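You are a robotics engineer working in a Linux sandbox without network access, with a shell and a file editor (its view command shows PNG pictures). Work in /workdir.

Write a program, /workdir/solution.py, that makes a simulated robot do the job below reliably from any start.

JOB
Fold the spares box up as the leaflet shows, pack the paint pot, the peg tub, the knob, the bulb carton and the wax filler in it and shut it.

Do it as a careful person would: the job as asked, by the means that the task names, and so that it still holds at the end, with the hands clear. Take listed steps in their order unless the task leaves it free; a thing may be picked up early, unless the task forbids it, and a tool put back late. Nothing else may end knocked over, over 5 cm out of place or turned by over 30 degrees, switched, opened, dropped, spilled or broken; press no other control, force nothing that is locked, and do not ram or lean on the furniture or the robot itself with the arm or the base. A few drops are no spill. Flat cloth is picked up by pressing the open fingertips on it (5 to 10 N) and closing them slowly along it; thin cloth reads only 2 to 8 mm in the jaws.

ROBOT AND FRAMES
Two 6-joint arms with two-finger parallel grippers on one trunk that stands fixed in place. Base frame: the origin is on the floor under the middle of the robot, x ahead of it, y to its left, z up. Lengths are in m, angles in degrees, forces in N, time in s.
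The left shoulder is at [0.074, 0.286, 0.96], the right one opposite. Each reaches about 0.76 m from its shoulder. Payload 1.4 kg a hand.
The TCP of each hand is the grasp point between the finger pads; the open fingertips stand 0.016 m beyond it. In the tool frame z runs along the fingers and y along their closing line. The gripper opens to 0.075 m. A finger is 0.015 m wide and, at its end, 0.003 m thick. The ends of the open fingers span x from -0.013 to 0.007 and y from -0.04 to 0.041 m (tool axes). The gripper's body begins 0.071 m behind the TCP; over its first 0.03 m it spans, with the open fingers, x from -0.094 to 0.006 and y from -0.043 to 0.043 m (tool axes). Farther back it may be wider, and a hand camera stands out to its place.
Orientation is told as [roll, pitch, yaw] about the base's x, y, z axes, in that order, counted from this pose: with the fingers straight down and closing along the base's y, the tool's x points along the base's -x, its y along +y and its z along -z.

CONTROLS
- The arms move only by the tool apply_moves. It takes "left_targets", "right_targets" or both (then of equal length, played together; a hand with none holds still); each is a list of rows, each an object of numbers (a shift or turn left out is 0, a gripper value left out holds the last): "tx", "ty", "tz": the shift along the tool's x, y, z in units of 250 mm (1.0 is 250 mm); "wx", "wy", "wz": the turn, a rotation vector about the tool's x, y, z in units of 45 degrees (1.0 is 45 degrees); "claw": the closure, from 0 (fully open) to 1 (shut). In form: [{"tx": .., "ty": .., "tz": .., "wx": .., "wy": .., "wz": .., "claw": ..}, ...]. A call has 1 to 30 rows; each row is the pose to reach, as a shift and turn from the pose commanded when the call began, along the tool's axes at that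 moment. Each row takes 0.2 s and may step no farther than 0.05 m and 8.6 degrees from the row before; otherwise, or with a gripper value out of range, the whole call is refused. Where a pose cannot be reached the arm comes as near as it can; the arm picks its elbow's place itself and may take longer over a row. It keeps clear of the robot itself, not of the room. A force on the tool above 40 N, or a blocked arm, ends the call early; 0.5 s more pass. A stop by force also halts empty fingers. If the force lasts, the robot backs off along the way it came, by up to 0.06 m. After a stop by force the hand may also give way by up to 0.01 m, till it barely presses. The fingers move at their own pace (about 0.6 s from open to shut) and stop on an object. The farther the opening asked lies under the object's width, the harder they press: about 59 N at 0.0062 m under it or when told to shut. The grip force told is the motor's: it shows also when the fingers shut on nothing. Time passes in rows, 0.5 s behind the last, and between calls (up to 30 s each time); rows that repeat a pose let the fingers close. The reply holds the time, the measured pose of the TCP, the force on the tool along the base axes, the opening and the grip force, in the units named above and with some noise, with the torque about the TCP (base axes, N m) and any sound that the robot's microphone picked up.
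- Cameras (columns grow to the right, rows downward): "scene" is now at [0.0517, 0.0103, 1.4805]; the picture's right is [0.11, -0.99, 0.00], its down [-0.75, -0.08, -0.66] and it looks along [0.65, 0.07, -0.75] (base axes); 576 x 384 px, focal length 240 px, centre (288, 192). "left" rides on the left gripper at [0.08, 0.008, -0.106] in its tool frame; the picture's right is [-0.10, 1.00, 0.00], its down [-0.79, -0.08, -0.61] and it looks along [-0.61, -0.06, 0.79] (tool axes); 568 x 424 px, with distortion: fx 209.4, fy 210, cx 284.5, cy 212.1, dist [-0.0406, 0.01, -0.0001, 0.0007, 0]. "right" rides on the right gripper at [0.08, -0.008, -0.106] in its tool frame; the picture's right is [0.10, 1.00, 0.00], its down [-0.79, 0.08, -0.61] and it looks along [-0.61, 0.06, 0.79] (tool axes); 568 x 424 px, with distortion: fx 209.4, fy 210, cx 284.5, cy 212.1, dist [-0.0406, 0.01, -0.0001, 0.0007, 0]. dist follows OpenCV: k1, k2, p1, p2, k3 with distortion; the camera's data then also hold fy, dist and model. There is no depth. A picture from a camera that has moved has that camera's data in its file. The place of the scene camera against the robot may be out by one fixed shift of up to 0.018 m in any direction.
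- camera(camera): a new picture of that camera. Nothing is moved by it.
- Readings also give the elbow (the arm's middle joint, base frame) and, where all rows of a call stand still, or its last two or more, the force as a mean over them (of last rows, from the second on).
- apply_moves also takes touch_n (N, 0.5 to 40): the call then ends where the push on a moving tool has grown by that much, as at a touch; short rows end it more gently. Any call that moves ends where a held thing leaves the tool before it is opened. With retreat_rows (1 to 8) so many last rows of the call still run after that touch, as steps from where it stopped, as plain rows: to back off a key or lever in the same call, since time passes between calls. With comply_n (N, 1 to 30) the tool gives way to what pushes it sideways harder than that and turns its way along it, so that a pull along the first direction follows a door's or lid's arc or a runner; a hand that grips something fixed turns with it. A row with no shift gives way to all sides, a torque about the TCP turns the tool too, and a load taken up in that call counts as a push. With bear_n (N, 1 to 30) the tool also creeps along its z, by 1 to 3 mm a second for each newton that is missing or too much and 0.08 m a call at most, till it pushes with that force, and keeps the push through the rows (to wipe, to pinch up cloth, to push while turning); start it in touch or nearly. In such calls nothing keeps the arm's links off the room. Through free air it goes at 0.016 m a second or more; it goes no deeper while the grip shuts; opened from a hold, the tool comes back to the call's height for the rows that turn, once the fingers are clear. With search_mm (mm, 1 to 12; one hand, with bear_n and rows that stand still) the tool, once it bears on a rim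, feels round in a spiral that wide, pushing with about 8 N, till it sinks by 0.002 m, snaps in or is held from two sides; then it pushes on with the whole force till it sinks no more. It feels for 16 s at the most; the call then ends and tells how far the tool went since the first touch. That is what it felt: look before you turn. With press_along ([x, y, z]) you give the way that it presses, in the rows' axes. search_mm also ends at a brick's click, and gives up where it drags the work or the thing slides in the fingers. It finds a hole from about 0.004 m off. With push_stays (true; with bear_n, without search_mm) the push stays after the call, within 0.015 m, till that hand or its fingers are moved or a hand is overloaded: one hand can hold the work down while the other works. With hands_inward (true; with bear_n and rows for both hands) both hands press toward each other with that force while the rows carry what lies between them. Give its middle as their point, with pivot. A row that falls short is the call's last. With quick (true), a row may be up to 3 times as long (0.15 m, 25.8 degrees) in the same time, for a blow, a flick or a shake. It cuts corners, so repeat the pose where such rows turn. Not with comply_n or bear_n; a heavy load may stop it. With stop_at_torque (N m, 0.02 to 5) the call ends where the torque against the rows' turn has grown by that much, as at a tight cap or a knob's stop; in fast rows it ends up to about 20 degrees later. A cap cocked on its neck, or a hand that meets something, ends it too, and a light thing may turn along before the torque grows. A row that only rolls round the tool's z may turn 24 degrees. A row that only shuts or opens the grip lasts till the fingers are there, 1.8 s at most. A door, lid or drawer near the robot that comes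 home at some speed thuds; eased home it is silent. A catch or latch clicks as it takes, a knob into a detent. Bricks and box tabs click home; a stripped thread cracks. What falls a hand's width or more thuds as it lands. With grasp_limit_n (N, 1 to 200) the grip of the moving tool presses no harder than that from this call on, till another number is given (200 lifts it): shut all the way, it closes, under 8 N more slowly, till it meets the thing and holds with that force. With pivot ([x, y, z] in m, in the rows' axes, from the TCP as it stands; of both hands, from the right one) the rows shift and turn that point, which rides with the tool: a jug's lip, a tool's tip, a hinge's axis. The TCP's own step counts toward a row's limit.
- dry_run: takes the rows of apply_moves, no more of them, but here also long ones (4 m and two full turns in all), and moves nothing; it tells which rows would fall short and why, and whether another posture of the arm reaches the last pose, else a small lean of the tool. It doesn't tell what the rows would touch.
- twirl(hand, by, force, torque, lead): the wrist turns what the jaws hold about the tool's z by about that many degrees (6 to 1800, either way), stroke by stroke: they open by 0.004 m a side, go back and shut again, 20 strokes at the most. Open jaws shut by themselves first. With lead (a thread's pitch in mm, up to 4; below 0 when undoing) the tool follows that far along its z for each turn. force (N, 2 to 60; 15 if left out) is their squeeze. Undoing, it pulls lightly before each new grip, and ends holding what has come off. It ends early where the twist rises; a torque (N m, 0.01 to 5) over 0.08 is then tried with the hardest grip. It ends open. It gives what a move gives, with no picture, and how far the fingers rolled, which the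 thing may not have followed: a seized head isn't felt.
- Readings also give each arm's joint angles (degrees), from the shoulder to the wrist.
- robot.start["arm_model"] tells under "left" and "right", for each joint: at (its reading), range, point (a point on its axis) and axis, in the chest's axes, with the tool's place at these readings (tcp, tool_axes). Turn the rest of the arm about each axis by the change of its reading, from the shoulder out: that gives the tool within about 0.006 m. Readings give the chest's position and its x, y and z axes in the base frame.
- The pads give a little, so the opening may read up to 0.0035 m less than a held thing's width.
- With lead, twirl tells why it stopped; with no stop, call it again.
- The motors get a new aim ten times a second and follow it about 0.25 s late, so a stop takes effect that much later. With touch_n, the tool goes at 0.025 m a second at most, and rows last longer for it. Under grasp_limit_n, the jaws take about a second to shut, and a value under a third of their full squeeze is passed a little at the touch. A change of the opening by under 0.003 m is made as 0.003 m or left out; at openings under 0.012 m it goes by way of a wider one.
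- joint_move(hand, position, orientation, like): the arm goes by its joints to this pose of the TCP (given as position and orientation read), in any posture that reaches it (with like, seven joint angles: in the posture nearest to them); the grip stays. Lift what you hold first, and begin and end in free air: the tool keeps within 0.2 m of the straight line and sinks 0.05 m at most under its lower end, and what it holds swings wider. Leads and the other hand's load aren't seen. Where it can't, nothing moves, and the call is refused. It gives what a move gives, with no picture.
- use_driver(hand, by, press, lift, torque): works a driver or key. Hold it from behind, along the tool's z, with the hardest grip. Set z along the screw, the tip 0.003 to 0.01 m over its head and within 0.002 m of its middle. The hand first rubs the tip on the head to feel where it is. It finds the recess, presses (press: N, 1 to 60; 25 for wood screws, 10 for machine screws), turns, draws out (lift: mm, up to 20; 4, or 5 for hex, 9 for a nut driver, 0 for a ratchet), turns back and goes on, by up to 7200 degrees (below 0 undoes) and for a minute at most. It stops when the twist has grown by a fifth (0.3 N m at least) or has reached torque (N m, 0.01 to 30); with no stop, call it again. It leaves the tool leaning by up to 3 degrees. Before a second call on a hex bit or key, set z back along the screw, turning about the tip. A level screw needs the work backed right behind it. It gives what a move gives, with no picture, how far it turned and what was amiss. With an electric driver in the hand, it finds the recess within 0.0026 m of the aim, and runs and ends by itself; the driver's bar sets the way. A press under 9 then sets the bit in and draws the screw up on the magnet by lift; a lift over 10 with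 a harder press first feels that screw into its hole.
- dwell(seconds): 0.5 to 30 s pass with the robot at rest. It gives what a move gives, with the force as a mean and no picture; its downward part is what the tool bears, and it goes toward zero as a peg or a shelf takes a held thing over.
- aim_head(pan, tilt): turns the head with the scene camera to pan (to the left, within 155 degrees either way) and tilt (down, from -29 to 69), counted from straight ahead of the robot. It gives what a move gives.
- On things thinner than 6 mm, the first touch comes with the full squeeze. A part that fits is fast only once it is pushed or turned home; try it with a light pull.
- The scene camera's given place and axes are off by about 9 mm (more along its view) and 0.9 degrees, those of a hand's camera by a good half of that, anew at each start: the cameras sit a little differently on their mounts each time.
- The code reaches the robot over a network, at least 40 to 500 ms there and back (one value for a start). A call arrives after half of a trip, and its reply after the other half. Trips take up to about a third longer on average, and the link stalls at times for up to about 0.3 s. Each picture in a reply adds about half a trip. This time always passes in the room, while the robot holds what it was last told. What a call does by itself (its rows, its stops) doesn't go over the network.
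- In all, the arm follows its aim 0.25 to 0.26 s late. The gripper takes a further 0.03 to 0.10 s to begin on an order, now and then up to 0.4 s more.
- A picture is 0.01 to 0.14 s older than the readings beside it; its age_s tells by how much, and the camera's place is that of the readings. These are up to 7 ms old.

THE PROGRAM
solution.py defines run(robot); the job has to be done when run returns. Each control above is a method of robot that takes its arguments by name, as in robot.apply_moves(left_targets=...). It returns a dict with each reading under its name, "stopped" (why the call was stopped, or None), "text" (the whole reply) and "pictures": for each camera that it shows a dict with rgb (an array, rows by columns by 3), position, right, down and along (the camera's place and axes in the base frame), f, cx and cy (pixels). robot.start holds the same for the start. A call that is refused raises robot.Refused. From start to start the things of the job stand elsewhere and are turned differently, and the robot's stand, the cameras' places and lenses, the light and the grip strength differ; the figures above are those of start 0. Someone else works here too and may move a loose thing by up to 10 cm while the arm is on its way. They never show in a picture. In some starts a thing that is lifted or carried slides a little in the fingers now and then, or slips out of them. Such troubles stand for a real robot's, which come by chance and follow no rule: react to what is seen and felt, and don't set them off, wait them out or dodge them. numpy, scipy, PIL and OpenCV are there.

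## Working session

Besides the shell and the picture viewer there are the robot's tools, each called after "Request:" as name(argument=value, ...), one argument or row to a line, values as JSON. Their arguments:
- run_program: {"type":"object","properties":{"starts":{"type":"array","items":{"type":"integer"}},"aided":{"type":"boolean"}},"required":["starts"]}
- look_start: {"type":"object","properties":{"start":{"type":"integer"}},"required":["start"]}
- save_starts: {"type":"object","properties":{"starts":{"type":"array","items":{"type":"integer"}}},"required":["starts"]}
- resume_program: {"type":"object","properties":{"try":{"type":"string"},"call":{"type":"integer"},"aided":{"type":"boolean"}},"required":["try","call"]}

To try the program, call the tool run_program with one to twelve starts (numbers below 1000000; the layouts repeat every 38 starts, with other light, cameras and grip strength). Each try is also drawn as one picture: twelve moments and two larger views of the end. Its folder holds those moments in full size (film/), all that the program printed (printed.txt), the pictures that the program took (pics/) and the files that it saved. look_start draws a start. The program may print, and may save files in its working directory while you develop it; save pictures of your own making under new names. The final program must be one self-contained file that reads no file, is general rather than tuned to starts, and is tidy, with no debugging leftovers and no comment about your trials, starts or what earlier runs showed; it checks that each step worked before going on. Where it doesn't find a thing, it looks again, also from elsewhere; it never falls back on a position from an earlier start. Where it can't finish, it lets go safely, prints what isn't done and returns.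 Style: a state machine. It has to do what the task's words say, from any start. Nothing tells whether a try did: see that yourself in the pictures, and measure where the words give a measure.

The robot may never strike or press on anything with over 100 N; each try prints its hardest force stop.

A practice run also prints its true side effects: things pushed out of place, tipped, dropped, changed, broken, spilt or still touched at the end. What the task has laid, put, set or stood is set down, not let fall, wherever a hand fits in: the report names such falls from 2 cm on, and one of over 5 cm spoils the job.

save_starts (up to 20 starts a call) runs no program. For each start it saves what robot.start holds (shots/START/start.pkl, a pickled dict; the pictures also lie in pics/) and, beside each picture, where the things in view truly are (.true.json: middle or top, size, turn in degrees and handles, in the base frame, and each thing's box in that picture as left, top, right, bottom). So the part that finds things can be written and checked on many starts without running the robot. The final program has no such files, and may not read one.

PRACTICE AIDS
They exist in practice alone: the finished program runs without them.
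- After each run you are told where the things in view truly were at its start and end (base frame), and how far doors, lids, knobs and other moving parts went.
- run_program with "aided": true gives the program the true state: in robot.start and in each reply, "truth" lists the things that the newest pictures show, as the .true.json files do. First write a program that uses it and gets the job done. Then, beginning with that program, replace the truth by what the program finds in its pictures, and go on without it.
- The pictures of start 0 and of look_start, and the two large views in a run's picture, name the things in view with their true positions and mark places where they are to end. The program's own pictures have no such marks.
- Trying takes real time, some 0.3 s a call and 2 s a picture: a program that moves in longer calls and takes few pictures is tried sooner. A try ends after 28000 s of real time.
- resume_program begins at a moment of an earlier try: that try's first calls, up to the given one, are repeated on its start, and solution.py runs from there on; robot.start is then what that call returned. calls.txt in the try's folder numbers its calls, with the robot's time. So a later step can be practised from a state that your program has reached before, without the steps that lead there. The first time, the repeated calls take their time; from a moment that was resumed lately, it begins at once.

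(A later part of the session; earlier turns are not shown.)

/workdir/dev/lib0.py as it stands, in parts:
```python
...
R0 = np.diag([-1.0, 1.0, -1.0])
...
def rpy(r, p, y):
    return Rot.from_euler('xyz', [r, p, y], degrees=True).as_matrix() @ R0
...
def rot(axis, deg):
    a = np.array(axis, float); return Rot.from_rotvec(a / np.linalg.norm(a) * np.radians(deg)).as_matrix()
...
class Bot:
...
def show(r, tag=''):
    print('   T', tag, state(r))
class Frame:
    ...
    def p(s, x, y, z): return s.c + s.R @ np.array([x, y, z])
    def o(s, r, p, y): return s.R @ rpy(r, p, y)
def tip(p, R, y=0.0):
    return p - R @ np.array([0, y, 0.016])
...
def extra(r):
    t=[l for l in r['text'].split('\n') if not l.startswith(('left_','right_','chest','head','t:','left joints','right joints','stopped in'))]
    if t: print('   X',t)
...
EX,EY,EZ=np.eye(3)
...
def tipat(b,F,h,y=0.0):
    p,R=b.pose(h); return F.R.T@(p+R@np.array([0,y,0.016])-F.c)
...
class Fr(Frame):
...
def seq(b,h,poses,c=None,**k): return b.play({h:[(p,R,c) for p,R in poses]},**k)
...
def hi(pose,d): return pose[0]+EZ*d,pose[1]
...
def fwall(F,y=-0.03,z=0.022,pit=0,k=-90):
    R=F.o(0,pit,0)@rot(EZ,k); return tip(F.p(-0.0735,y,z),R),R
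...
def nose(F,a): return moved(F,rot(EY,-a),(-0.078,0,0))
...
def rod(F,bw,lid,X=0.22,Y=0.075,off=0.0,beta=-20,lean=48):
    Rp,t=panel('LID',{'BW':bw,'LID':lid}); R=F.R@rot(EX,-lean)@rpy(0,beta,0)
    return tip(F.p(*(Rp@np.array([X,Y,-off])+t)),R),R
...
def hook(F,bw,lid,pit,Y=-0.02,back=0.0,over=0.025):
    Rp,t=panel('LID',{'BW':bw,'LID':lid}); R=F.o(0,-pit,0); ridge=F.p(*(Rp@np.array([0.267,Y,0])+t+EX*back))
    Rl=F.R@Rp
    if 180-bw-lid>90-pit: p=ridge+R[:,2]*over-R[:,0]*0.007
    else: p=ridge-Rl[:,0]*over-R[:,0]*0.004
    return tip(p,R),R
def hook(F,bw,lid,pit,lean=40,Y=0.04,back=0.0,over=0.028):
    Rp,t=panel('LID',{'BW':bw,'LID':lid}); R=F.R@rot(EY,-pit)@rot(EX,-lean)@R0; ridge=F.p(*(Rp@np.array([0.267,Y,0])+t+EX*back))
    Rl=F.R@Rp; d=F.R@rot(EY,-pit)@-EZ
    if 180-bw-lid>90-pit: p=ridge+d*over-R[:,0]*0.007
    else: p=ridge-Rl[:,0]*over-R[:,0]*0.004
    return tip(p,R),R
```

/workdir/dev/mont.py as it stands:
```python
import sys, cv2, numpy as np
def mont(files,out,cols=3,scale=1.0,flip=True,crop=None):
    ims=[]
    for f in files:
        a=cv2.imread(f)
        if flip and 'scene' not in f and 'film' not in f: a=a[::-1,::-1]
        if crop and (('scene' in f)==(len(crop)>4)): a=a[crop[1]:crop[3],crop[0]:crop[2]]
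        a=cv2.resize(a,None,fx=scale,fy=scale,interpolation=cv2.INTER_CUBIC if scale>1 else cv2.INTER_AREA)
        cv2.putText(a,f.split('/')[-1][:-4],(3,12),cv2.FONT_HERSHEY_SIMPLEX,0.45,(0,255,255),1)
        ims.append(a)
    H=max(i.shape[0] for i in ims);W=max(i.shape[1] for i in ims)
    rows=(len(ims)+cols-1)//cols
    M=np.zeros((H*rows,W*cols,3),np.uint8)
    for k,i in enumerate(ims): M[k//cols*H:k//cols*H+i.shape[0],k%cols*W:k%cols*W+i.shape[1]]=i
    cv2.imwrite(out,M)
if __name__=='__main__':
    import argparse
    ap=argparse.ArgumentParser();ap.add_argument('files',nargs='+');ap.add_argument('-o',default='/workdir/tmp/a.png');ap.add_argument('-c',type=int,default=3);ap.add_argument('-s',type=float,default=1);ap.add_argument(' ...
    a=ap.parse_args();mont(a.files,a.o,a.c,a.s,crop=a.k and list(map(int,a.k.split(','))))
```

View /workdir/tmp/a.png

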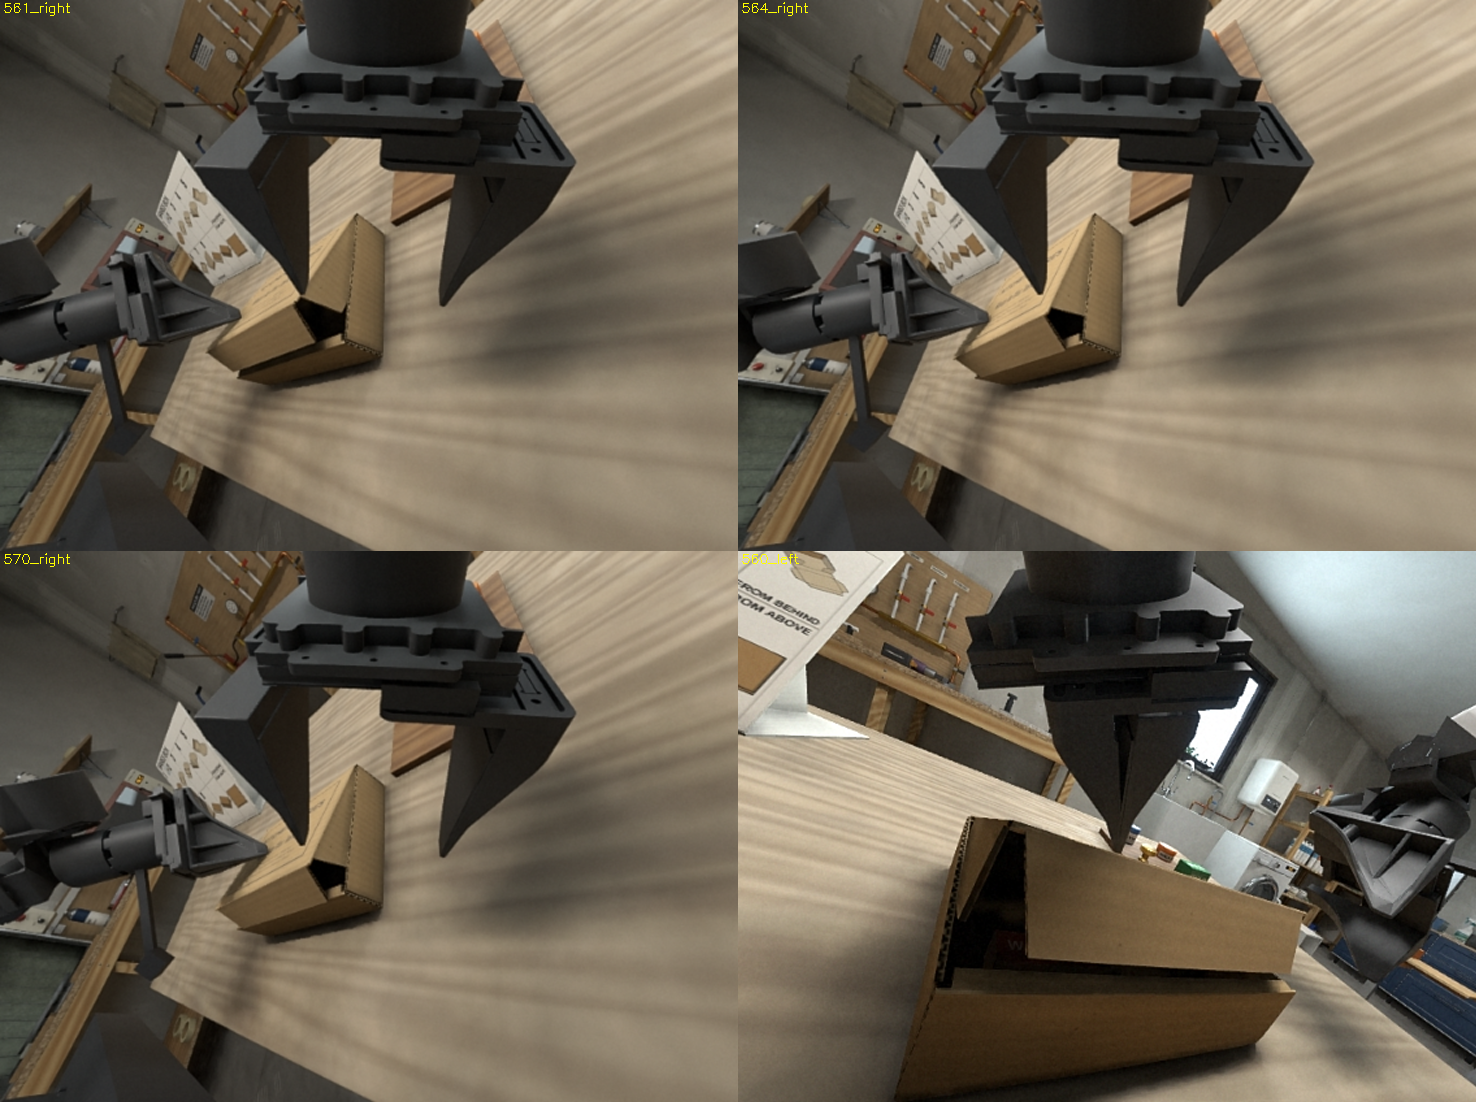

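```bash
cd /workdir && cat dev/lib0.py - > solution.py <<'E'
def run(robot):
    b = Bot(robot); b.lax=5
    cam=lambda c: robot.camera(camera=c)
    L,Rr='left','right'
    G=Fr(0.393,-0.04,5)
    R=G.R@rot(EX,45)@rpy(0,0,0)@rot(EZ,-90)
    P=lambda X,Y=-0.04,z=0.062:(tip(G.p(X,Y,z),R),R)
    seq(b,Rr,[P(-0.095,-0.12,0.09),P(-0.095)],1); cam(L)
    seq(b,Rr,[P(-0.078)],step=0.004); show(cam(L))
    seq(b,Rr,[P(-0.068)],step=0.003); show(cam(L))
    for a,pit in ((72,30),(78,25)):
        seq(b,L,[hook(G,90,a,pit,35,0.02)],step=0.005); show(cam(L))
    seq(b,Rr,[P(-0.10,-0.06,0.07),(np.array([0.30,-0.26,0.84]),G.o(45,0,0))]); seq(b,Rr,[b.cmd[Rr]],0)
    for a,pit in ((84,25),(90,20),(96,20),(102,20)):
        seq(b,L,[hook(G,90,a,pit,35,0.01)],step=0.005); cam(L); show(cam(Rr))
    robot.dwell(seconds=6)
    seq(b,L,[hi(b.cmd[L],0.08)]); show(cam(Rr)); robot.dwell(seconds=10); show(cam(Rr))
E
python3 dev/fake.py 14 2>&1 | tail -5
```

```text
(no output)
```

Request:
resume_program(
  try="049_start14",
  call=484,
  aided=true,
)

```text
start 14: the program ran to its end; ended at 839 s after 29 calls; force stops 0; side effects: spares lid is still touched; picture: runs/050_start14/film.png
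truly, at the start (base frame, m): spares box middle [0.395, 0.037, 0.741], turned -74.0 degrees; paint pot middle [0.708, -0.201, 0.77], turned -90.0 degrees; spares box inside top [0.396, 0.037, 0.743], turned -74.0 degrees; peg tub middle [0.686, -0.285, 0.765], turned -90.0 degrees; knob middle [0.621, -0.201, 0.766], turned -90.0 degrees; bulb carton middle [0.591, -0.283, 0.768], turned -82.0 degrees; wax filler middle [0.518, -0.221, 0.762], turned -95.0 degrees; spares box wall top middle [0.272, 0.002, 0.741], turned to -0.0 degrees (shut 90.0, open 0.0); spares box front wall middle [0.298, 0.009, 0.741], turned to -0.0 degrees (shut 90.0, open 0.0); spares box inner wall middle [0.247, -0.006, 0.741], turned to 0.0 degrees (shut 90.0, open 0.0); spares box left front ear middle [0.26, 0.133, 0.741], turned to -0.0 degrees (shut 90.0, open 0.0); spares box right front ear middle [0.332, -0.116, 0.741], turned to -0.0 degrees (shut 90.0, open 0.0); spares box left side middle [0.358, 0.162, 0.741], turned to 0.0 degrees (shut 90.0, open 0.0); spares box right side middle [0.431, -0.088, 0.741], turned to 0.0 degrees (shut 90.0, open 0.0); spares box back wall middle [0.491, 0.065, 0.741], turned to -0.0 degrees (shut 90.0, open 0.0); spares box left back ear middle [0.454, 0.189, 0.741], turned to 0.0 degrees (shut 90.0, open 0.0)
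truly, at the end (base frame, m): spares box middle [0.393, -0.036, 0.741], turned -81.0 degrees; paint pot middle [0.708, -0.202, 0.77], turned -90.0 degrees; spares box inside top [0.395, -0.035, 0.743], turned -81.0 degrees; peg tub middle [0.686, -0.286, 0.765], turned -90.0 degrees; knob middle [0.622, -0.201, 0.766], turned -90.0 degrees; bulb carton middle [0.591, -0.283, 0.768], turned -82.0 degrees; wax filler middle [0.36, 0.006, 0.753], turned -81.0 degrees; spares box lid flap middle [0.32, -0.047, 0.822], turned to 42.5 degrees (shut 90.0, open 0.0); spares box wall top middle [0.32, -0.047, 0.789], turned to 78.2 degrees (shut 90.0, open 0.0); spares box lid middle [0.405, -0.034, 0.81], turned to 77.2 degrees (shut 90.0, open 0.0); spares box inner wall middle [0.324, -0.047, 0.767], turned to 100.7 degrees (shut 90.0, open 0.0); spares box front wall middle [0.317, -0.048, 0.765], turned to 89.5 degrees (shut 90.0, open 0.0); spares box left front ear middle [0.308, 0.03, 0.766], turned to 89.6 degrees (shut 90.0, open 0.0); spares box left lid wing middle [0.38, 0.066, 0.793], turned to 87.1 degrees (shut 90.0, open 0.0); spares box left side middle [0.376, 0.07, 0.765], turned to 89.0 degrees (shut 90.0, open 0.0); spares box right lid wing middle [0.413, -0.137, 0.793], turned to 87.1 degrees (shut 90.0, open 0.0)
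truly, parts that move: spares box wall top turns from 90 (shut) to 0 (open) degrees: -0 at the start, -0 to 78.5 on the way, 78.2 at the end; spares box front wall turns from 90 (shut) to 0 (open) degrees: -0 at the start, -0 to 90.5 on the way, 89.5 at the end; spares box inner wall turns from 90 (shut) to 0 (open) degrees: 0 at the start, 0 to 102.2 on the way, 100.7 at the end; spares box left front ear turns from 90 (shut) to 0 (open) degrees: -0 at the start, -0 to 89.6 on the way, 89.6 at the end; spares box right front ear turns from 90 (shut) to 0 (open) degrees: -0 at the start, -0 to 89.6 on the way, 89.6 at the end; spares box left side turns from 90 (shut) to 0 (open) degrees: 0 at the start, 0 to 89 on the way, 89 at the end; spares box right side turns from 90 (shut) to 0 (open) degrees: 0 at the start, 0 to 88.8 on the way, 88.8 at the end; spares box back wall turns from 90 (shut) to 0 (open) degrees: -0 at the start, -0 to 90.5 on the way, 90.5 at the end
```

```bash
cd /workdir && dev/lg 050; ls runs/050*/pics/*.png | tail -20; python3 dev/mont.py $(ls runs/050*/pics/*.png | tail -16 | head -6) -c 3 -s 0.9
```

```text
804 r [304 -98 814] lag [-1 -1 -1] [0 0 0] F [0 0 1] g0.0  ([0.393, -0.04, 0.741], -85.0, 0) LW=87 LID=62 TUCK=84 RW=87
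806 r [316 -99 812] lag [4 1 1] [ 0 -1  0] F [-2  1  0] g0.0  ([0.395, -0.039, 0.741], -84.0, 0) LW=87 LID=62 TUCK=86 RW=87
   T  LW=87 LID=62 TUCK=86 RW=87
807 r [326 -99 812] lag [4 2 1] [ 0 -1  0] F [-3  0  0] g0.0  ([0.398, -0.037, 0.741], -81.0, 0) LW=87 LID=63 TUCK=88 RW=87
   T  LW=87 LID=63 TUCK=88 RW=87
809 l [356 -13 839] lag [-1 -1  0] [1 0 0] F [-1  0  1] g0.0  LW=87 LID=74 TUCK=82 RW=87
   T  LW=87 LID=74 TUCK=82 RW=87
810 l [352 -15 828] lag [ 1  1 -1] [1 0 0] F [ 0 -1  1] g0.0  LW=87 LID=80 TUCK=67 RW=87
   T  LW=87 LID=80 TUCK=67 RW=87
814 r [ 301 -259  839] lag [-1 -1  1] [0 1 0] F [-2  1  0] g0.0  LW=87 LID=80 TUCK=67
815 r [ 300 -259  839] lag [-1 -1  1] [0 0 0] F [0 0 1] g75.1  LW=87 LID=80 TUCK=67
816 l [353 -28 822] lag [-1  3 -6] [2 0 0] F [0 2 3] g0.0  LW=87 LID=83 TUCK=57
   T  BW=90 LW=87 LID=83 TUCK=57 RW=87
818 l [355 -32 816] lag [ -3   8 -12] [3 1 1] F [-2  2  6] g0.0  BW=90 LW=87 LID=85 TUCK=43 RW=87
   T  BW=90 LW=87 LID=85 TUCK=43
819 l [357 -36 812] lag [ -5  12 -21] [4 1 1] F [-2  4  9] g0.0  ([0.401, -0.041, 0.741], -81.0, 0) BW=90 LW=88 LID=86 TUCK=31
   T  BW=90 LW=88 LID=86 TUCK=31 RW=88
820 l [365 -45 810] lag [-11  21 -31] [7 3 2] F [-1  2  9] g0.0  ([0.404, -0.045, 0.741], -80.0, 0) BW=90 LW=88 LID=87 TUCK=21 RW=88
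   T  BW=90 LW=88 LID=87 TUCK=21
828 l [345 -20 848] lag [ 9 -4 12] [-1 -3  1] F [-1  1 -3] g0.0  ([0.393, -0.036, 0.742], -81.0, 0) LW=87 LID=77 TUCK=42 RW=87
   T  ([0.393, -0.036, 0.741], -81.0, 0) LW=87 LID=77 TUCK=42 RW=87
   T  LW=87 LID=77 TUCK=42 RW=87
runs/050_start14/pics/559_right.png
runs/050_start14/pics/561_left.png
runs/050_start14/pics/563_left.png
runs/050_start14/pics/565_left.png
runs/050_start14/pics/567_left.png
runs/050_start14/pics/569_left.png
runs/050_start14/pics/574_left.png
runs/050_start14/pics/575_right.png
runs/050_start14/pics/577_left.png
runs/050_start14/pics/578_right.png
runs/050_start14/pics/580_left.png
runs/050_start14/pics/581_right.png
runs/050_start14/pics/583_left.png
runs/050_start14/pics/584_right.png
runs/050_start14/pics/587_right.png
runs/050_start14/pics/589_right.png
```

View /workdir/tmp/a.png

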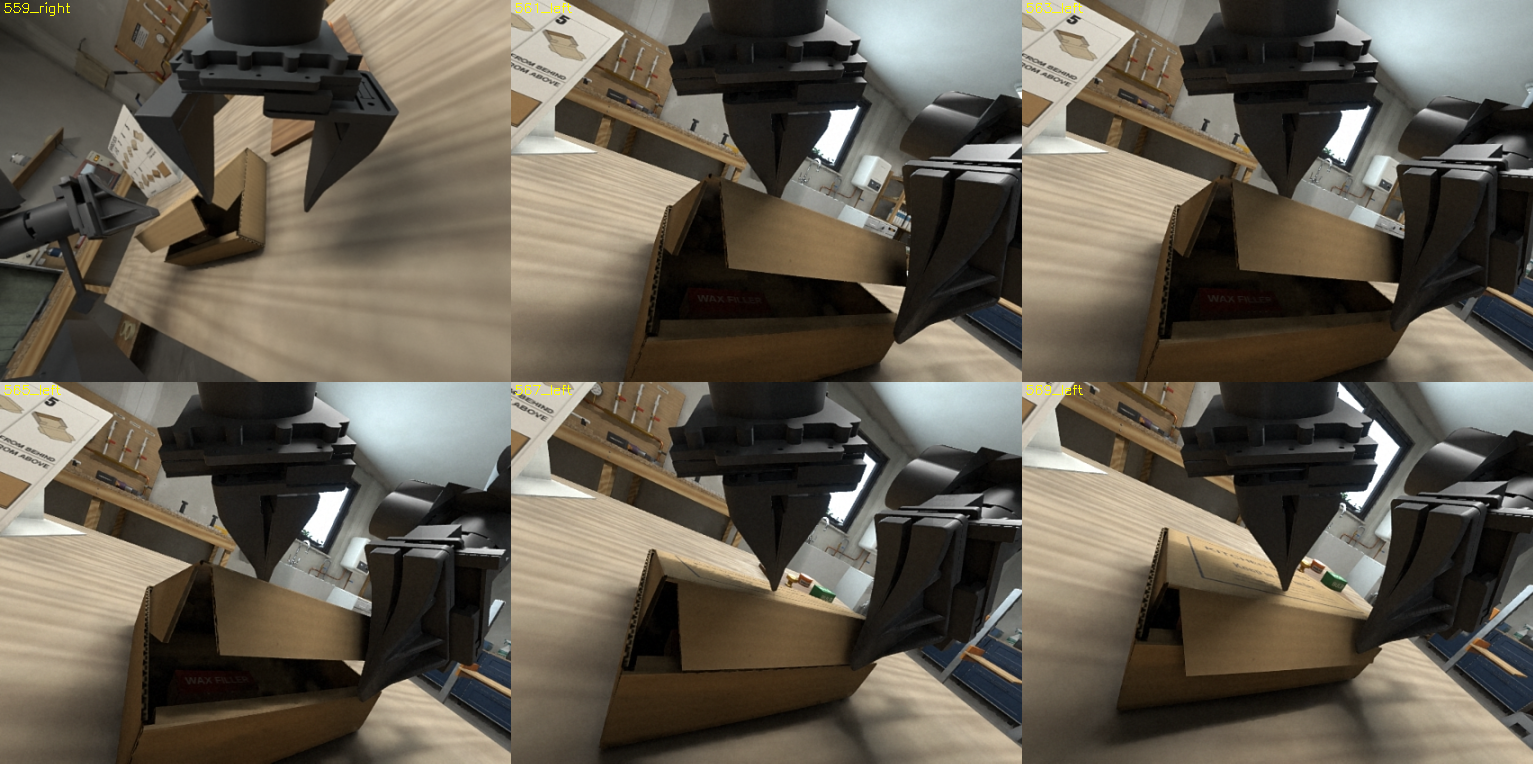

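```bash
cd /workdir; for n in 041 042 043 045 046; do echo "# $n"; sed -n '/^def run/,$p' runs/${n}_start14/solution.py; done; dev/lg 043 | head -8; dev/lg 045
```

```text
# 041
def run(robot):
    b = Bot(robot); b.lax=5
    cam=lambda c: robot.camera(camera=c)
    L,Rr='left','right'
    G0=Fr(0.345,-0.02,60); G=Fr(0.347,-0.024,57)
    b.cmd[Rr]=fwall(nose(G0,6))
    wedge(b,G,L,'TUCK',Rr,fwall(G0),-30); cam(L)
    twist(b,G,L,'TUCK',beta=-30)
    P=b.cmd[L]; seq(b,L,[P],0.6); seq(b,L,[hi(P,0.06)]);show(cam('scene'))
    G0=Fr(0.345,0.04,-3)
    seq(b,L,[(np.array([0.36,0.35,0.9]),rpy(0,0,0))])
    seq(b,Rr,[hi(b.cmd[Rr],0.01),hi(fwall(G0),0.01),fwall(G0)]); regrip(b,Rr)
    G=Frame(cam('scene')); seq(b,Rr,[fwall(nose(G0,7))])
    wedge(b,G,L,'LW',Rr,fwall(G0),-38); cam(L)
    twist(b,G,L,'LW',beta=-38)
    P=b.cmd[L]; seq(b,L,[P],0.6); show(cam('scene'))
# 042
def run(robot):
    b = Bot(robot); b.lax=5
    cam=lambda c: robot.camera(camera=c)
    L,Rr='left','right'
    G=Fr(0.357,0.037,-6)
    P=b.cmd[Rr]; seq(b,Rr,[P],0.6); seq(b,Rr,[hi(P,0.07),(np.array([0.36,-0.3,0.9]),rpy(0,0,-20))])
    twist(b,G,L,'LW',beta=-38)
    H=Fr(0.35,-0.01,15)
    seq(b,L,[flap(G,'LW',90,-38),flap(H,'LW',90,-38)]); regrip(b,L); G=Frame(cam('scene'))
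    seq(b,L,[flap(nose(H,6),'LW',80,-38)]); show(cam('scene'))
    wedge(b,G,Rr,'RW',L,flap(H,'LW',85,-38),-38); cam(Rr)
    P=b.cmd[L]; seq(b,L,[P],0.6); seq(b,L,[hi(P,0.06),(np.array([0.36,0.35,0.9]),rpy(0,0,0))])
    twist(b,G,Rr,'RW',beta=-38)
    P=b.cmd[Rr]; seq(b,Rr,[P],0.6); show(cam('scene'))
# 043
def run(robot):
    b = Bot(robot); b.lax=5
    cam=lambda c: robot.camera(camera=c)
    L,Rr='left','right'
    G=Fr(0.346,0.006,13)
    P=fwall(G,-0.04); seq(b,Rr,[hi(b.cmd[Rr],0.07),hi(P,0.07),P],0.5); seq(b,Rr,[P],1)
    G=Fr(0.38,0.0,13); P=fwall(G,-0.04); seq(b,Rr,[P]); regrip(b,Rr); G=Frame(cam('scene')); seq(b,Rr,[fwall(nose(Fr(0.38,0,13),9),-0.04)])
    A=rod(G,0,0,0.21,0.15,-0.008,-30); seq(b,L,[hi(A,0.06),A,rod(G,0,0,0.21,0.08,-0.008,-30)],1); cam(L)
    seq(b,Rr,[hi(P,-0.008)])
    for a in (20,40,60,80,93):
        seq(b,L,[rod(G,a,0,0.21,0.075,0.02-0.022*a/90,-30+a/4)],step=0.015)
    cam(L); show(cam('scene')); robot.dwell(seconds=5)
    for a in (15,30,40):
        seq(b,L,[rod(G,90,a,0.22,0.075,-0.004,-7)],step=0.015)
    cam(L);cam(Rr); show(cam('scene'))
    P=b.cmd[Rr]; seq(b,Rr,[P],0.7); V=(np.array([0.30,-0.22,0.86]),G.o(40,-10,0))
    seq(b,Rr,[(G.p(-0.075,-0.06,0.075),P[1]),(G.p(-0.07,-0.2,0.1),P[1]),V]); cam(Rr)
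    for a in (50,60,68,75,82,90,100):
        seq(b,L,[rod(G,90,a,0.235,0.06,-0.004,-7,40)],step=0.015); cam(Rr)
    show(cam('scene'))
# 045
def run(robot):
    b = Bot(robot); b.lax=5
    cam=lambda c: robot.camera(camera=c)
    L,Rr='left','right'
    G=Fr(0.385,-0.003,10); P=fwall(Fr(0.38,0,13),-0.04); b.cmd[Rr]=fwall(nose(Fr(0.38,0,13),9),-0.04)
    X=0.175; r=X-0.0766
    A=rod(G,0,0,X,0.15,-0.006,-20); seq(b,L,[hi(A,0.06),A,rod(G,0,0,X,0.085,-0.006,-20)],1)
    seq(b,Rr,[hi(P,-0.012)])
    lead=0.015; last=-99
    for i in range(14):
        t=tipat(b,G,L); a=np.degrees(np.arctan2(t[2],t[0]-0.0766)); print('a',a,t)
        if a>85: break
        lead=lead+0.008 if a-last<4 else (0.025 if a>30 else lead); last=a
        seq(b,L,[rod(G,a,0,X,0.075,-lead,-20+a/5)],step=0.015)
    cam(L); extra(robot.dwell(seconds=6)); show(cam('scene'))
    seq(b,L,[rod(G,88,0,0.245,0.065,0.0,-5)],step=0.015)
    for a in (15,28):
        seq(b,L,[rod(G,90,a,0.245,0.065,-0.008,-5)],step=0.015)
    cam(L);cam(Rr); show(cam('scene'))
# 046
def run(robot):
    b = Bot(robot); b.lax=5
    cam=lambda c: robot.camera(camera=c)
    L,Rr='left','right'
    G=Fr(0.386,-0.006,8)
    seq(b,L,[rod(G,45,0,0.175,0.075,0.01,-20),rod(G,40,0,0.175,0.17,0.02,-20),(np.array([0.38,0.33,0.9]),rpy(0,0,0))])
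    P=b.cmd[Rr]; seq(b,Rr,[P],0.6); seq(b,Rr,[hi(P,0.09)]); show(cam('scene'))
    items=[('wax',(0.518,-0.221),0.02,0.022,-5-90,(-0.025,0.05),90),('bulb',(0.591,-0.283),0.032,0.052,8-90,(0.03,0.055),0),('knob',(0.621,-0.201),0.028,0.03,None,(0.03,-0.005),None),('tub',(0.686,-0.285),0.027,0.042,None,(0.03,-0.062),None),('pot',(0.708,-0.201),0.036,0.036,None,(-0.022,-0.04),None)]
    for n,xy,hgt,w,yaw,cell,pyaw in items:
        p=np.array([*xy,0.752+max(hgt-0.008,0.02)])
        az=np.degrees(np.arctan2(xy[1]+0.3,xy[0]-0.06))
        def O(pit,y,az): return rot(EZ,az)@rot(EY,-pit)@rpy(0,0,y-az)
        yaw=az if yaw is None else {'wax':85,'bulb':8}[n]
        pit=next(q for q in range(0,60,5) if min(margin(Rr,*Q) for Q in [(p,O(q,yaw,az)),hi((p,O(q,yaw,az)),0.09)])>4)
        R=O(pit,yaw,az); print(n,pit)
        seq(b,Rr,[hi((p,R),0.07)],claw(w+0.03),quiet=True); exact(b,Rr,(p,R)); cam(Rr)
        seq(b,Rr,[b.cmd[Rr]],1,grasp_limit_n=10); seq(b,Rr,[hi(b.cmd[Rr],0.08)])
        turn=(8+90-yaw if n=='wax' else 8+0-yaw if n=='bulb' else 20-yaw)
        Q=G.p(*cell,p[2]-0.752+0.004),rot(EZ,turn)@R
        seq(b,Rr,[hi(Q,0.08)],quiet=True); exact(b,Rr,hi(Q,0.004)); seq(b,Rr,[hi(b.cmd[Rr],-0.008)])
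        seq(b,Rr,[b.cmd[Rr]],claw(w+0.012)); seq(b,Rr,[hi(b.cmd[Rr],0.08)]); cam(Rr)
    seq(b,Rr,[(np.array([0.36,-0.3,0.9]),rpy(0,0,0))]); show(cam('scene'))
723 r [281 -47 780] lag [ 2 -2 -2] [-1 -1  0] F [-1  0  2] g37.0  ([0.346, 0.006, 0.742], -77.0, 0)
724 r [282 -48 780] lag [ 2 -2 -2] [-1 -1  0] F [-1  0  1] g8.6  ([0.35, 0.002, 0.742], -80.0, 0)
725 r [315 -54 780] lag [ 2 -1 -1] [-1  0  1] F [-1 -1  1] g8.6  ([0.382, -0.002, 0.742], -80.0, 0)
726 r [316 -53 779] lag [ 1 -2 -1] [-1  0  0] F [0 1 1] g8.6  ([0.383, -0.002, 0.741], -80.0, 0)
728 r [311 -54 781] lag [ 1 -2 -3] [ 0 -1  0] F [2 3 2] g8.6  ([0.382, -0.003, 0.752], -80.0, 7) BW=-1
731 l [564 126 760] lag [ 3 -3 -3] [0 0 0] F [-3  1  1] g0.0  ([0.382, -0.005, 0.752], -80.0, 7) LW=84 TUCK=84
732 r [317 -54 778] lag [ 1 -1 -8] [-1  0  1] F [-1 -3  4] g8.6  ([0.385, -0.005, 0.742], -81.0, 0) BW=8 LW=84 LID=4 TUCK=84
733 l [562 126 769] lag [ 4 -8 12] [-2 -1 -1] F [ 1  1 -2] g0.0  BW=11 LW=84 LID=6 TUCK=84
731 l [532 122 759] lag [ 3 -1 -3] [0 0 0] F [-1  1  0] g0.0  ([0.382, -0.004, 0.752], -80.0, 7) BW=-1 LW=84
732 r [318 -54 778] lag [  0  -2 -12] [-1  0  1] F [-2 -2  4] g8.6  ([0.385, -0.003, 0.743], -81.0, 1) BW=9 LW=84 LID=3
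a 4.173689389785314 [0.1741 0.0891 0.0071]
733 l [534 124 759] lag [  2 -13  14] [-2 -1 -2] F [-2  2 -1] g0.0  ([0.386, -0.003, 0.743], -81.0, 1) BW=9 LW=84 LID=3
a 4.672710736611383 [0.1739 0.0888 0.008 ]
734 l [533 124 765] lag [  3 -13  16] [-2 -1 -2] F [ 0  2 -3] g0.0  BW=12 LW=84 LID=4
a 8.567965165517549 [0.1728 0.0889 0.0145]
734 l [530 122 779] lag [  2 -12  16] [-3 -2 -2] F [ 3  2 -3] g0.0  ([0.387, -0.004, 0.744], -81.0, 2) BW=19 LW=84 LID=7
a 17.0282887661388 [0.1693 0.0879 0.0284]
735 l [526 123 789] lag [ -1 -14  20] [-3 -1 -2] F [ 6  2 -6] g0.0  BW=21 LW=84 LID=12 WT=80
a 23.190845157011896 [0.1658 0.0893 0.0382]
736 l [522 124 797] lag [ -3 -16  21] [-4  0 -2] F [ 3  2 -4] g0.0  ([0.387, -0.004, 0.745], -81.0, 2) BW=23 LW=84 LID=14 WT=80
a 28.178149586046853 [0.1616 0.0907 0.0455]
737 l [519 124 802] lag [ -6 -17  22] [-5  0 -3] F [ 2  2 -4] g0.0  ([0.387, -0.004, 0.745], -81.0, 3) BW=25 LW=84 LID=16 WT=80
a 32.046688593472325 [0.1586 0.0915 0.0513]
738 l [511 125 814] lag [ -7 -19  22] [-5  0 -3] F [-1  2 -3] g0.0  ([0.387, -0.004, 0.746], -81.0, 3) BW=28 LBE=82 LW=84 LID=22 WT=80
a 39.77909413249794 [0.1513 0.0939 0.0622]
738 l [509 123 817] lag [ -7 -17  16] [-4  1 -3] F [ 1  2 -2] g0.0  ([0.388, -0.005, 0.745], -82.0, 2) BW=36 LBE=84 LW=84 LID=15 WT=80
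a 42.9820608476131 [0.1477 0.0915 0.0663]
739 l [499 120 828] lag [ -7 -16  14] [-4  0 -3] F [ 2  4 -4] g0.0  ([0.388, -0.006, 0.744], -82.0, 2) BW=47 LBE=86 LW=84 LID=15
a 51.50958268243554 [0.1379 0.0909 0.0771]
740 l [494 118 832] lag [ -9 -16  11] [-4  1 -3] F [ 3  2 -2] g0.0  ([0.389, -0.006, 0.744], -82.0, 2) BW=53 LBE=86 LW=84 LID=14
a 56.00767873615002 [0.1315 0.0897 0.0813]
741 l [487 117 836] lag [ -9 -16  11] [-3  1 -3] F [ 0  2 -2] g0.0  ([0.388, -0.006, 0.744], -82.0, 2) BW=58 LBE=87 LW=84 LID=14
a 60.49205933350728 [0.1247 0.0895 0.085 ]
742 l [481 115 840] lag [-10 -15  10] [-3  1 -3] F [ 2  2 -1] g0.0  ([0.389, -0.007, 0.744], -82.0, 2) LBE=87 LW=84 LID=14
a 64.930424613945 [0.1179 0.0889 0.0884]
742 l [473 114 842] lag [-10 -15   9] [-3  1 -3] F [ 0  2 -2] g0.0  LBE=88 LW=84 LID=14
a 69.92346403632915 [0.1098 0.0887 0.0908]
743 l [466 112 844] lag [-10 -15   9] [-3  1 -2] F [ 5  2 -4] g0.0  ([0.388, -0.007, 0.744], -82.0, 2) LBE=88 LW=84 LID=14
   T  ([0.388, -0.007, 0.743], -82.0, 1) BW=77 LBE=88 LW=84 LID=14
751 l [455  91 917] lag [-2 -4  3] [-1  1 -1] F [ 1  1 -1] g0.0  ([0.388, -0.006, 0.743], -82.0, 1) LBE=89 LW=84 LID=13 TUCK=84 RBE=89
   ODD ['the right forearm leant on something, up to 4 N']
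753 l [434  89 918] lag [-26 -10  -3] [-2  6 -3] F [8 3 0] g0.0  ([0.385, -0.004, 0.742], -81.0, 1) LBE=89 LW=84 LID=13 TUCK=84 RBE=89
   ODD ['the right forearm leant on something, up to 9 N']
754 l [432  91 917] lag [-48 -16 -14] [-2 10 -5] F [9 5 2] g0.0  ([0.383, -0.003, 0.741], -80.0, 0) LBE=89 LW=84 LID=14 TUCK=83 RBE=89
   T  LBE=89 LW=84 LID=14 TUCK=83 RBE=89 RW=83
```

```bash
cd /workdir && cat dev/lib0.py - > solution.py <<'E'
def run(robot):
    b = Bot(robot); b.lax=5
    cam=lambda c: robot.camera(camera=c)
    L,Rr='left','right'
    G=Fr(0.385,-0.003,10); P=fwall(Fr(0.38,0,13),-0.04); N=fwall(nose(Fr(0.38,0,13),9),-0.04); b.cmd[Rr]=N
    seq(b,Rr,[P])
    R=G.R@rot(EY,-42)@rot(EX,-15)@R0
    T=lambda X,z:(tip(G.p(X,0.02,z),R),R)
    seq(b,L,[hi(T(0.25,0.06),0.03),T(0.295,0.045),T(0.295,0.025)],1); cam(L)
    for X,z in ((0.275,0.025),(0.258,0.022),(0.245,0.015),(0.238,0.005),(0.238,-0.004)):
        seq(b,L,[T(X,z)],step=0.008); cam(L); show(cam('scene'))
    robot.dwell(seconds=6); show(cam(L))
    seq(b,L,[T(0.27,0.05),T(0.26,0.08)]); show(cam(L)); show(cam('scene'))
    seq(b,Rr,[N])
    X=0.165
    A=rod(G,0,0,X,0.15,-0.006,-20); seq(b,L,[hi(A,0.08),A,rod(G,0,0,X,0.085,-0.006,-20)],1)
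    seq(b,Rr,[hi(P,-0.012)])
    lead=0.015; last=-99
    for i in range(20):
        t=tipat(b,G,L); a=np.degrees(np.arctan2(t[2],t[0]-0.0766))
        if a>85: break
        lead=lead+0.008 if a-last<4 else (0.025 if a>30 else lead); last=a
        seq(b,L,[rod(G,a,0,X,0.075,-lead,-20+a/5)],step=0.015)
    cam(L); extra(robot.dwell(seconds=6)); show(cam('scene'))
    seq(b,L,[rod(G,45,0,0.175,0.075,0.01,-20),rod(G,40,0,0.175,0.17,0.02,-20)])
    P=b.cmd[Rr]; seq(b,Rr,[P],0.6); seq(b,Rr,[hi(P,0.09)]); G=Frame(cam('scene'))
    R=G.R@rot(EX,45)@rpy(0,0,0)@rot(EZ,-90); P=tip(G.p(-0.0735,-0.04,0.022),R),R
    seq(b,Rr,[hi(P,0.07),P],0.55,grasp_limit_n=200); seq(b,Rr,[P],1); G=Frame(cam('scene'))
    A=rod(G,35,5,0.21,0.16,0.025,-20); seq(b,L,[hi(A,0.04),A,rod(G,35,5,0.21,0.075,0.025,-20)],1)
    seq(b,L,[rod(G,a,5,0.21,0.075,0.012,-15) for a in (50,65,80,88)],step=0.01)
    seq(b,L,[rod(G,88,8,0.245,0.05,0.012,-15),hook(G,88,10,25),hook(G,90,12,50,35),hook(G,90,22,70,35)],step=0.01); cam(L); show(cam('scene'))
    P=b.cmd[Rr]; seq(b,Rr,[P],0.6); seq(b,Rr,[(G.p(-0.08,-0.10,0.075),R),(G.p(-0.09,-0.2,0.1),R),(np.array([0.33,-0.24,0.84]),G.o(45,0,0))],0.6); seq(b,Rr,[b.cmd[Rr]],0); show(cam(Rr))
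    for a,pit in ((35,70),(50,60),(62,45),(70,35),(76,30),(82,25),(90,20),(98,20)):
        G=Frame(b.r.camera(camera=Rr))
        seq(b,L,[hook(G,90,a,pit,35,0.04-0.04*a/98)],step=0.01); show(cam(L))
    robot.dwell(seconds=6)
    seq(b,L,[hi(b.cmd[L],0.12)]); show(cam(Rr)); robot.dwell(seconds=10); show(cam(Rr))
E
python3 dev/fake.py 14 solution.py "d['spares box'].update(centre=[0.385,-0.003,0.741],yaw=-80)" 2>&1 | tail -5; grep -a UNRE log.txt; tail -3 log.txt
```

```text
78 l [345  -1 908] lag [0 0 0] [0 0 0] F [0 0 1] g0.0  
   T  
   T  
```

Request:
resume_program(
  try="050_start14",
  call=422,
  aided=true,
)

```text
start 14: the program crashed; ended at 802 s after 72 calls; force stops 0; side effects: spares lid is still touched; picture: runs/051_start14/film.png
truly, at the start (base frame, m): spares box middle [0.395, 0.037, 0.741], turned -74.0 degrees; paint pot middle [0.708, -0.201, 0.77], turned -90.0 degrees; spares box inside top [0.396, 0.037, 0.743], turned -74.0 degrees; peg tub middle [0.686, -0.285, 0.765], turned -90.0 degrees; knob middle [0.621, -0.201, 0.766], turned -90.0 degrees; bulb carton middle [0.591, -0.283, 0.768], turned -82.0 degrees; wax filler middle [0.518, -0.221, 0.762], turned -95.0 degrees; spares box wall top middle [0.272, 0.002, 0.741], turned to -0.0 degrees (shut 90.0, open 0.0); spares box front wall middle [0.298, 0.009, 0.741], turned to -0.0 degrees (shut 90.0, open 0.0); spares box inner wall middle [0.247, -0.006, 0.741], turned to 0.0 degrees (shut 90.0, open 0.0); spares box left front ear middle [0.26, 0.133, 0.741], turned to -0.0 degrees (shut 90.0, open 0.0); spares box right front ear middle [0.332, -0.116, 0.741], turned to -0.0 degrees (shut 90.0, open 0.0); spares box left side middle [0.358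, 0.162, 0.741], turned to 0.0 degrees (shut 90.0, open 0.0); spares box right side middle [0.431, -0.088, 0.741], turned to 0.0 degrees (shut 90.0, open 0.0); spares box back wall middle [0.491, 0.065, 0.741], turned to -0.0 degrees (shut 90.0, open 0.0); spares box left back ear middle [0.454, 0.189, 0.741], turned to 0.0 degrees (shut 90.0, open 0.0)
truly, at the end (base frame, m): spares box middle [0.359, -0.077, 0.741], turned -78.0 degrees; paint pot middle [0.708, -0.201, 0.77], turned -90.0 degrees; spares box inside top [0.36, -0.077, 0.743], turned -78.0 degrees; peg tub middle [0.686, -0.285, 0.765], turned -90.0 degrees; knob middle [0.622, -0.201, 0.766], turned -90.0 degrees; bulb carton middle [0.591, -0.283, 0.768], turned -82.0 degrees; wax filler middle [0.518, -0.221, 0.762], turned -95.0 degrees; spares box lid middle [0.382, -0.072, 0.838], turned to 46.2 degrees (shut 90.0, open 0.0); spares box lid flap middle [0.317, -0.086, 0.874], turned to 83.5 degrees (shut 90.0, open 0.0); spares box left lid wing middle [0.346, 0.026, 0.827], turned to 84.7 degrees (shut 90.0, open 0.0); spares box right lid wing middle [0.39, -0.177, 0.827], turned to 84.2 degrees (shut 90.0, open 0.0); spares box right front ear middle [0.303, -0.169, 0.766], turned to 89.6 degrees (shut 90.0, open 0.0); spares box right side middle [0.381, -0.182, 0.765], turned to 88.7 degrees (shut 90.0, open 0.0); spares box wall top middle [0.287, -0.093, 0.789], turned to 77.8 degrees (shut 90.0, open 0.0); spares box back wall middle [0.433, -0.061, 0.765], turned to 90.5 degrees (shut 90.0, open 0.0); spares box left side middle [0.336, 0.027, 0.765], turned to 88.7 degrees (shut 90.0, open 0.0)
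truly, parts that move: spares box wall top turns from 90 (shut) to 0 (open) degrees: -0 at the start, -0 to 80 on the way, 77.8 at the end; spares box front wall turns from 90 (shut) to 0 (open) degrees: -0 at the start, -0 to 90.5 on the way, 89.5 at the end; spares box inner wall turns from 90 (shut) to 0 (open) degrees: 0 at the start, 0 to 102.6 on the way, 101.1 at the end; spares box left front ear turns from 90 (shut) to 0 (open) degrees: -0 at the start, -0 to -0 on the way, -0 at the end; spares box right front ear turns from 90 (shut) to 0 (open) degrees: -0 at the start, -0 to 90 on the way, 89.6 at the end; spares box left side turns from 90 (shut) to 0 (open) degrees: 0 at the start, 0 to 88.8 on the way, 88.7 at the end; spares box right side turns from 90 (shut) to 0 (open) degrees: 0 at the start, 0 to 88.8 on the way, 88.7 at the end; spares box back wall turns from 90 (shut) to 0 (open) degrees: -0 at the start, -2.3 to 90.5 on the way, 90.5 at the end
Traceback (most recent call last):
  File "solution.py", line 263, in run
    seq(b,L,[hook(G,90,a,pit,35,0.04-0.04*a/98)],step=0.01); show(cam(L))
    ~~~^^^^^^^^^^^^^^^^^^^^^^^^^^^^^^^^^^^^^^^^^^^^^^^^^^^^
  File "solution.py", line 157, in seq
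    def seq(b,h,poses,c=None,**k): return b.play({h:[(p,R,c) for p,R in poses]},**k)
                                          ~~~~~~^^^^^^^^^^^^^^^^^^^^^^^^^^^^^^^^^^^^
  File "solution.py", line 65, in play
    print('UNREACHABLE', h, m, [(p, to_rpy(R), ik(h, p, R)) for p, R, c in dense[h] if margin(h, p, R) < 0][0]); raise RuntimeError('unreachable')
                                                                                                                 ^^^^^^^^^^^^^^^^^^^^^^^^^^^^^^^^^
RuntimeError: unreachable
```

```bash
cd /workdir && dev/lg 051 | cut -c1-170
```

```text
728 r [316 -53 779] lag [ 1 -2 -1] [-1  0  0] F [-3 -2  1] g8.6  ([0.383, -0.001, 0.742], -80.0, 0)
733 l [661  66 784] lag [ 0  4 -7] [0 1 0] F [-6  3  1] g0.0  ([0.384, -0.001, 0.742], -80.0, 0) LW=84 TUCK=83 RW=83
734 l [647  63 784] lag [-6  4 -7] [1 2 0] F [ 5 -1  0] g0.0  ([0.383, -0.001, 0.742], -80.0, 0) LW=84 TUCK=100 RW=83
   T  LW=84 TUCK=100 RW=83
735 l [635  62 781] lag [-10   1  -7] [1 2 0] F [ 3 -1  1] g0.0  LW=84 TUCK=118 RW=83
   T  LW=84 TUCK=118 RW=83
737 l [626  62 778] lag [-14   0 -12] [1 3 0] F [ 5 -1 -1] g0.0  ([0.381, -0.001, 0.742], -79.0, 0) LW=84 LID=1 TUCK=129 RW=83
   T  LW=84 LID=1 TUCK=129 RW=83
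738 l [622  61 773] lag [-17  -1 -17] [ 1  4 -1] F [3 0 0] g0.0  LW=84 TUCK=136 RW=83
   T  LW=84 TUCK=136 RW=83
739 l [623  61 772] lag [-18  -1 -25] [ 1  4 -1] F [2 0 3] g0.0  LW=84 TUCK=136 RW=83
   T  LW=84 TUCK=136 RW=83
   T  LW=84 TUCK=136 RW=83
747 l [626  63 830] lag [0 1 1] [0 0 0] F [ 6 -1 -1] g0.0  LW=84 TUCK=84 RW=83
   T  LW=84 TUCK=84 RW=83
   T  LW=84 TUCK=84 RW=83
748 r [310 -54 781] lag [ 1 -3 -3] [-1 -1  0] F [1 2 2] g8.6  ([0.381, -0.001, 0.752], -79.0, 7) BW=-2 LW=84 LID=-1 TUCK=84 RW=83
751 l [525 122 759] lag [ 1 -3 -3] [0 0 0] F [1 1 0] g0.0  ([0.381, -0.004, 0.751], -80.0, 7) BW=-2 LW=84 LID=-1 TUCK=84
752 r [316 -54 778] lag [  1  -2 -12] [-1  1  1] F [-3 -2  6] g8.6  ([0.384, -0.003, 0.743], -81.0, 1) BW=10 LW=84 LID=3 TUCK=84
753 l [526 123 759] lag [  0 -14  14] [-2 -1 -2] F [-1  2 -2] g0.0  BW=10 LW=84 LID=3 TUCK=84
754 l [525 122 768] lag [  0 -12  13] [-2 -1 -2] F [ 2  1 -4] g0.0  ([0.385, -0.003, 0.743], -81.0, 1) BW=15 LW=84 LID=5 TUCK=84
755 l [523 122 774] lag [ -1 -13  16] [-3 -1 -2] F [-2  1 -2] g0.0  ([0.385, -0.004, 0.744], -81.0, 2) BW=19 LW=84 LID=5 TUCK=84
756 l [521 122 779] lag [ -2 -14  16] [-3  0 -2] F [ 5  1 -6] g0.0  BW=20 LW=84 LID=8 TUCK=84
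756 l [517 123 789] lag [ -3 -15  19] [-4 -1 -3] F [ 6  1 -6] g0.0  ([0.386, -0.004, 0.745], -81.0, 2) BW=22 LW=84 LID=12 RBE=79
757 l [514 123 795] lag [ -6 -17  21] [-4  0 -3] F [ 5  2 -5] g0.0  ([0.386, -0.004, 0.745], -81.0, 3) BW=24 LW=84 LID=14 RBE=80 WT=80
758 l [511 124 801] lag [ -8 -18  20] [-5  1 -3] F [ 2  3 -5] g0.0  ([0.386, -0.004, 0.746], -81.0, 3) BW=26 LW=84 LID=15 RBE=81 WT=80
759 l [510 124 802] lag [ -9 -18  19] [-5  1 -4] F [ 3  2 -5] g0.0  ([0.386, -0.004, 0.745], -81.0, 3) BW=28 LBE=82 LW=84 LID=12 RBE=82 WT=80
760 l [502 121 812] lag [ -6 -17  16] [-4  0 -3] F [-2  3 -3] g0.0  ([0.387, -0.005, 0.745], -82.0, 2) BW=42 LBE=85 LW=84 LID=7 RBE=85
760 l [497 120 816] lag [ -7 -16  14] [-4  0 -3] F [ 3  4 -2] g0.0  ([0.387, -0.005, 0.744], -82.0, 2) BW=48 LBE=86 LW=84 LID=7 RBE=86
761 l [492 119 820] lag [ -9 -17  13] [-4  1 -3] F [ 4  3 -2] g0.0  BW=52 LBE=86 LW=84 LID=6 RBE=86
762 l [486 118 824] lag [ -8 -16  13] [-4  1 -3] F [ 2  3 -3] g0.0  BW=58 LBE=87 LW=84 LID=6 RBE=87
763 l [481 117 826] lag [-10 -17  13] [-4  1 -3] F [ 2  3 -3] g0.0  BW=62 LBE=87 LW=84 LID=6 RBE=87
763 l [467 114 831] lag [ -8 -16  14] [-4  1 -2] F [ 2  4 -2] g0.0  ([0.387, -0.006, 0.743], -82.0, 1) BW=75 LBE=88 LW=84 LID=6 RBE=88
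764 l [459 113 832] lag [ -9 -16  11] [-4  1 -3] F [ 3  3 -2] g0.0  BW=81 LBE=89 LW=84 LID=6 RBE=89
765 l [451 106 837] lag [ -9 -10   7] [-2  2 -2] F [ 1  2 -1] g0.0  BW=88 LBE=90 LW=84 LID=6 TUCK=84
766 l [445 105 838] lag [-15 -11   5] [-2  3 -2] F [ 1  2 -2] g0.0  ([0.386, -0.006, 0.743], -81.0, 1) BW=90 LBE=90 LW=84 LID=7 TUCK=84
   T  BW=90 LBE=90 LW=84 LID=7
775 l [512 201 804] lag [ 0  2 -5] [0 0 0] F [ 0 -1 -1] g0.0  ([0.386, -0.006, 0.741], -81.0, 0) BW=43 LBE=85 LW=84 RBE=85
776 r [315 -56 767] lag [ 2  1 -1] [0 0 1] F [ 0 -1  0] g29.7  BW=43 LBE=85 LW=84 RBE=85
777 r [316 -56 853] lag [1 0 3] [0 0 1] F [-1  0 -2] g29.7  LBE=85 LW=84 RBE=85
779 r [320 -65 775] lag [ 1 -3 -2] [0 0 0] F [-2  1  2] g33.5  BW=43 LBE=85 LW=84 RBE=85
780 r [326 -62 777] lag [-4 -6 -3] [-1  2 -1] F [-2  0  4] g8.9  ([0.392, -0.004, 0.743], -83.0, 1) BW=42 LBE=85 LW=84 RBE=85
782 l [572 109 815] lag [ 1 -4 -1] [0 0 0] F [0 2 0] g0.0  ([0.394, -0.006, 0.743], -83.0, 1) LBE=85 LW=84 TUCK=84
786 l [467  97 884] lag [-3 -5  2] [-1  0  0] F [4 2 0] g0.0  LBE=89 LW=84 LID=5 TUCK=84
790 l [435  52 941] lag [ -9  -2 -17] [ 1  2 -2] F [4 0 1] g0.0  ([0.394, -0.007, 0.742], -83.0, 0) LW=84 LID=10 TUCK=84 RBE=90
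   T  LW=84 LID=10 TUCK=84 RBE=90
791 r [322 -66 774] lag [ 0 -2 -1] [-1  1  0] F [-1  0  1] g29.7  ([0.394, -0.007, 0.741], -83.0, 0) LW=84 LID=10 TUCK=84 RBE=90
795 r [ 328 -238  839] lag [ 2 -2  1] [-1  0  0] F [0 0 0] g29.7  ([0.389, -0.009, 0.741], -82.0, 0) BW=90 LBE=90 LW=84 LID=8 TUCK=84 RW=83 RS=89
796 r [ 329 -238  838] lag [ 1 -2  1] [-1  0  0] F [0 1 0] g75.1  BW=90 LBE=90 LW=84 LID=8 TUCK=84 RW=83 RS=89
   T  BW=90 LBE=90 LW=84 LID=8 TUCK=84 RW=83
798 l [407  25 938] lag [-11   2 -30] [ 3  4 -1] F [0 1 5] g0.0  ([0.376, -0.033, 0.741], -82.0, 0) BW=90 LBE=90 LW=84 LID=14 TUCK=84 RW=83
   T  BW=90 LBE=90 LW=84 LID=14 TUCK=84 RW=83
800 l [362 -16 906] lag [ -6   9 -25] [4 3 0] F [1 1 2] g0.0  ([0.389, -0.067, 0.741], -83.0, 0) LW=84 LID=42 TUCK=84 RW=83
   T  LW=84 LID=42 TUCK=84 RW=83
802 l [361 -49 867] lag [ -5   2 -11] [ 1  2 -1] F [0 0 3] g0.0  ([0.359, -0.077, 0.741], -78.0, 0) BW=90 LBE=90 LW=85 LID=46 TUCK=84 RW=84
   T  BW=90 LBE=90 LW=85 LID=46 TUCK=84 RW=84
UNREACHABLE left -6.473250883613536 (array([ 0.32  , -0.0642,  0.8423]), array([-35., -35.,  12.]), array([ 54.5698,  20.1001, 128.5779, -15.4201, 101.7144,  50.1385]))
```

```bash
cd /workdir && grep -aho "\b[A-Z]*=1[3-9][0-9]" runs/0*/log.txt | sort | uniq -c | awk '{printf "%s(%s) ",$2,$1}'; python3 dev/mont.py $(ls runs/051*/pics/*left.png | tail -15 | head -8) -c 4 -s 0.66
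```

```text
LBE=139(2) LFE=138(2) LW=144(2) RBE=135(2) RS=136(1) RW=141(1) RW=142(2) TUCK=136(5) TUCK=143(2) 
```

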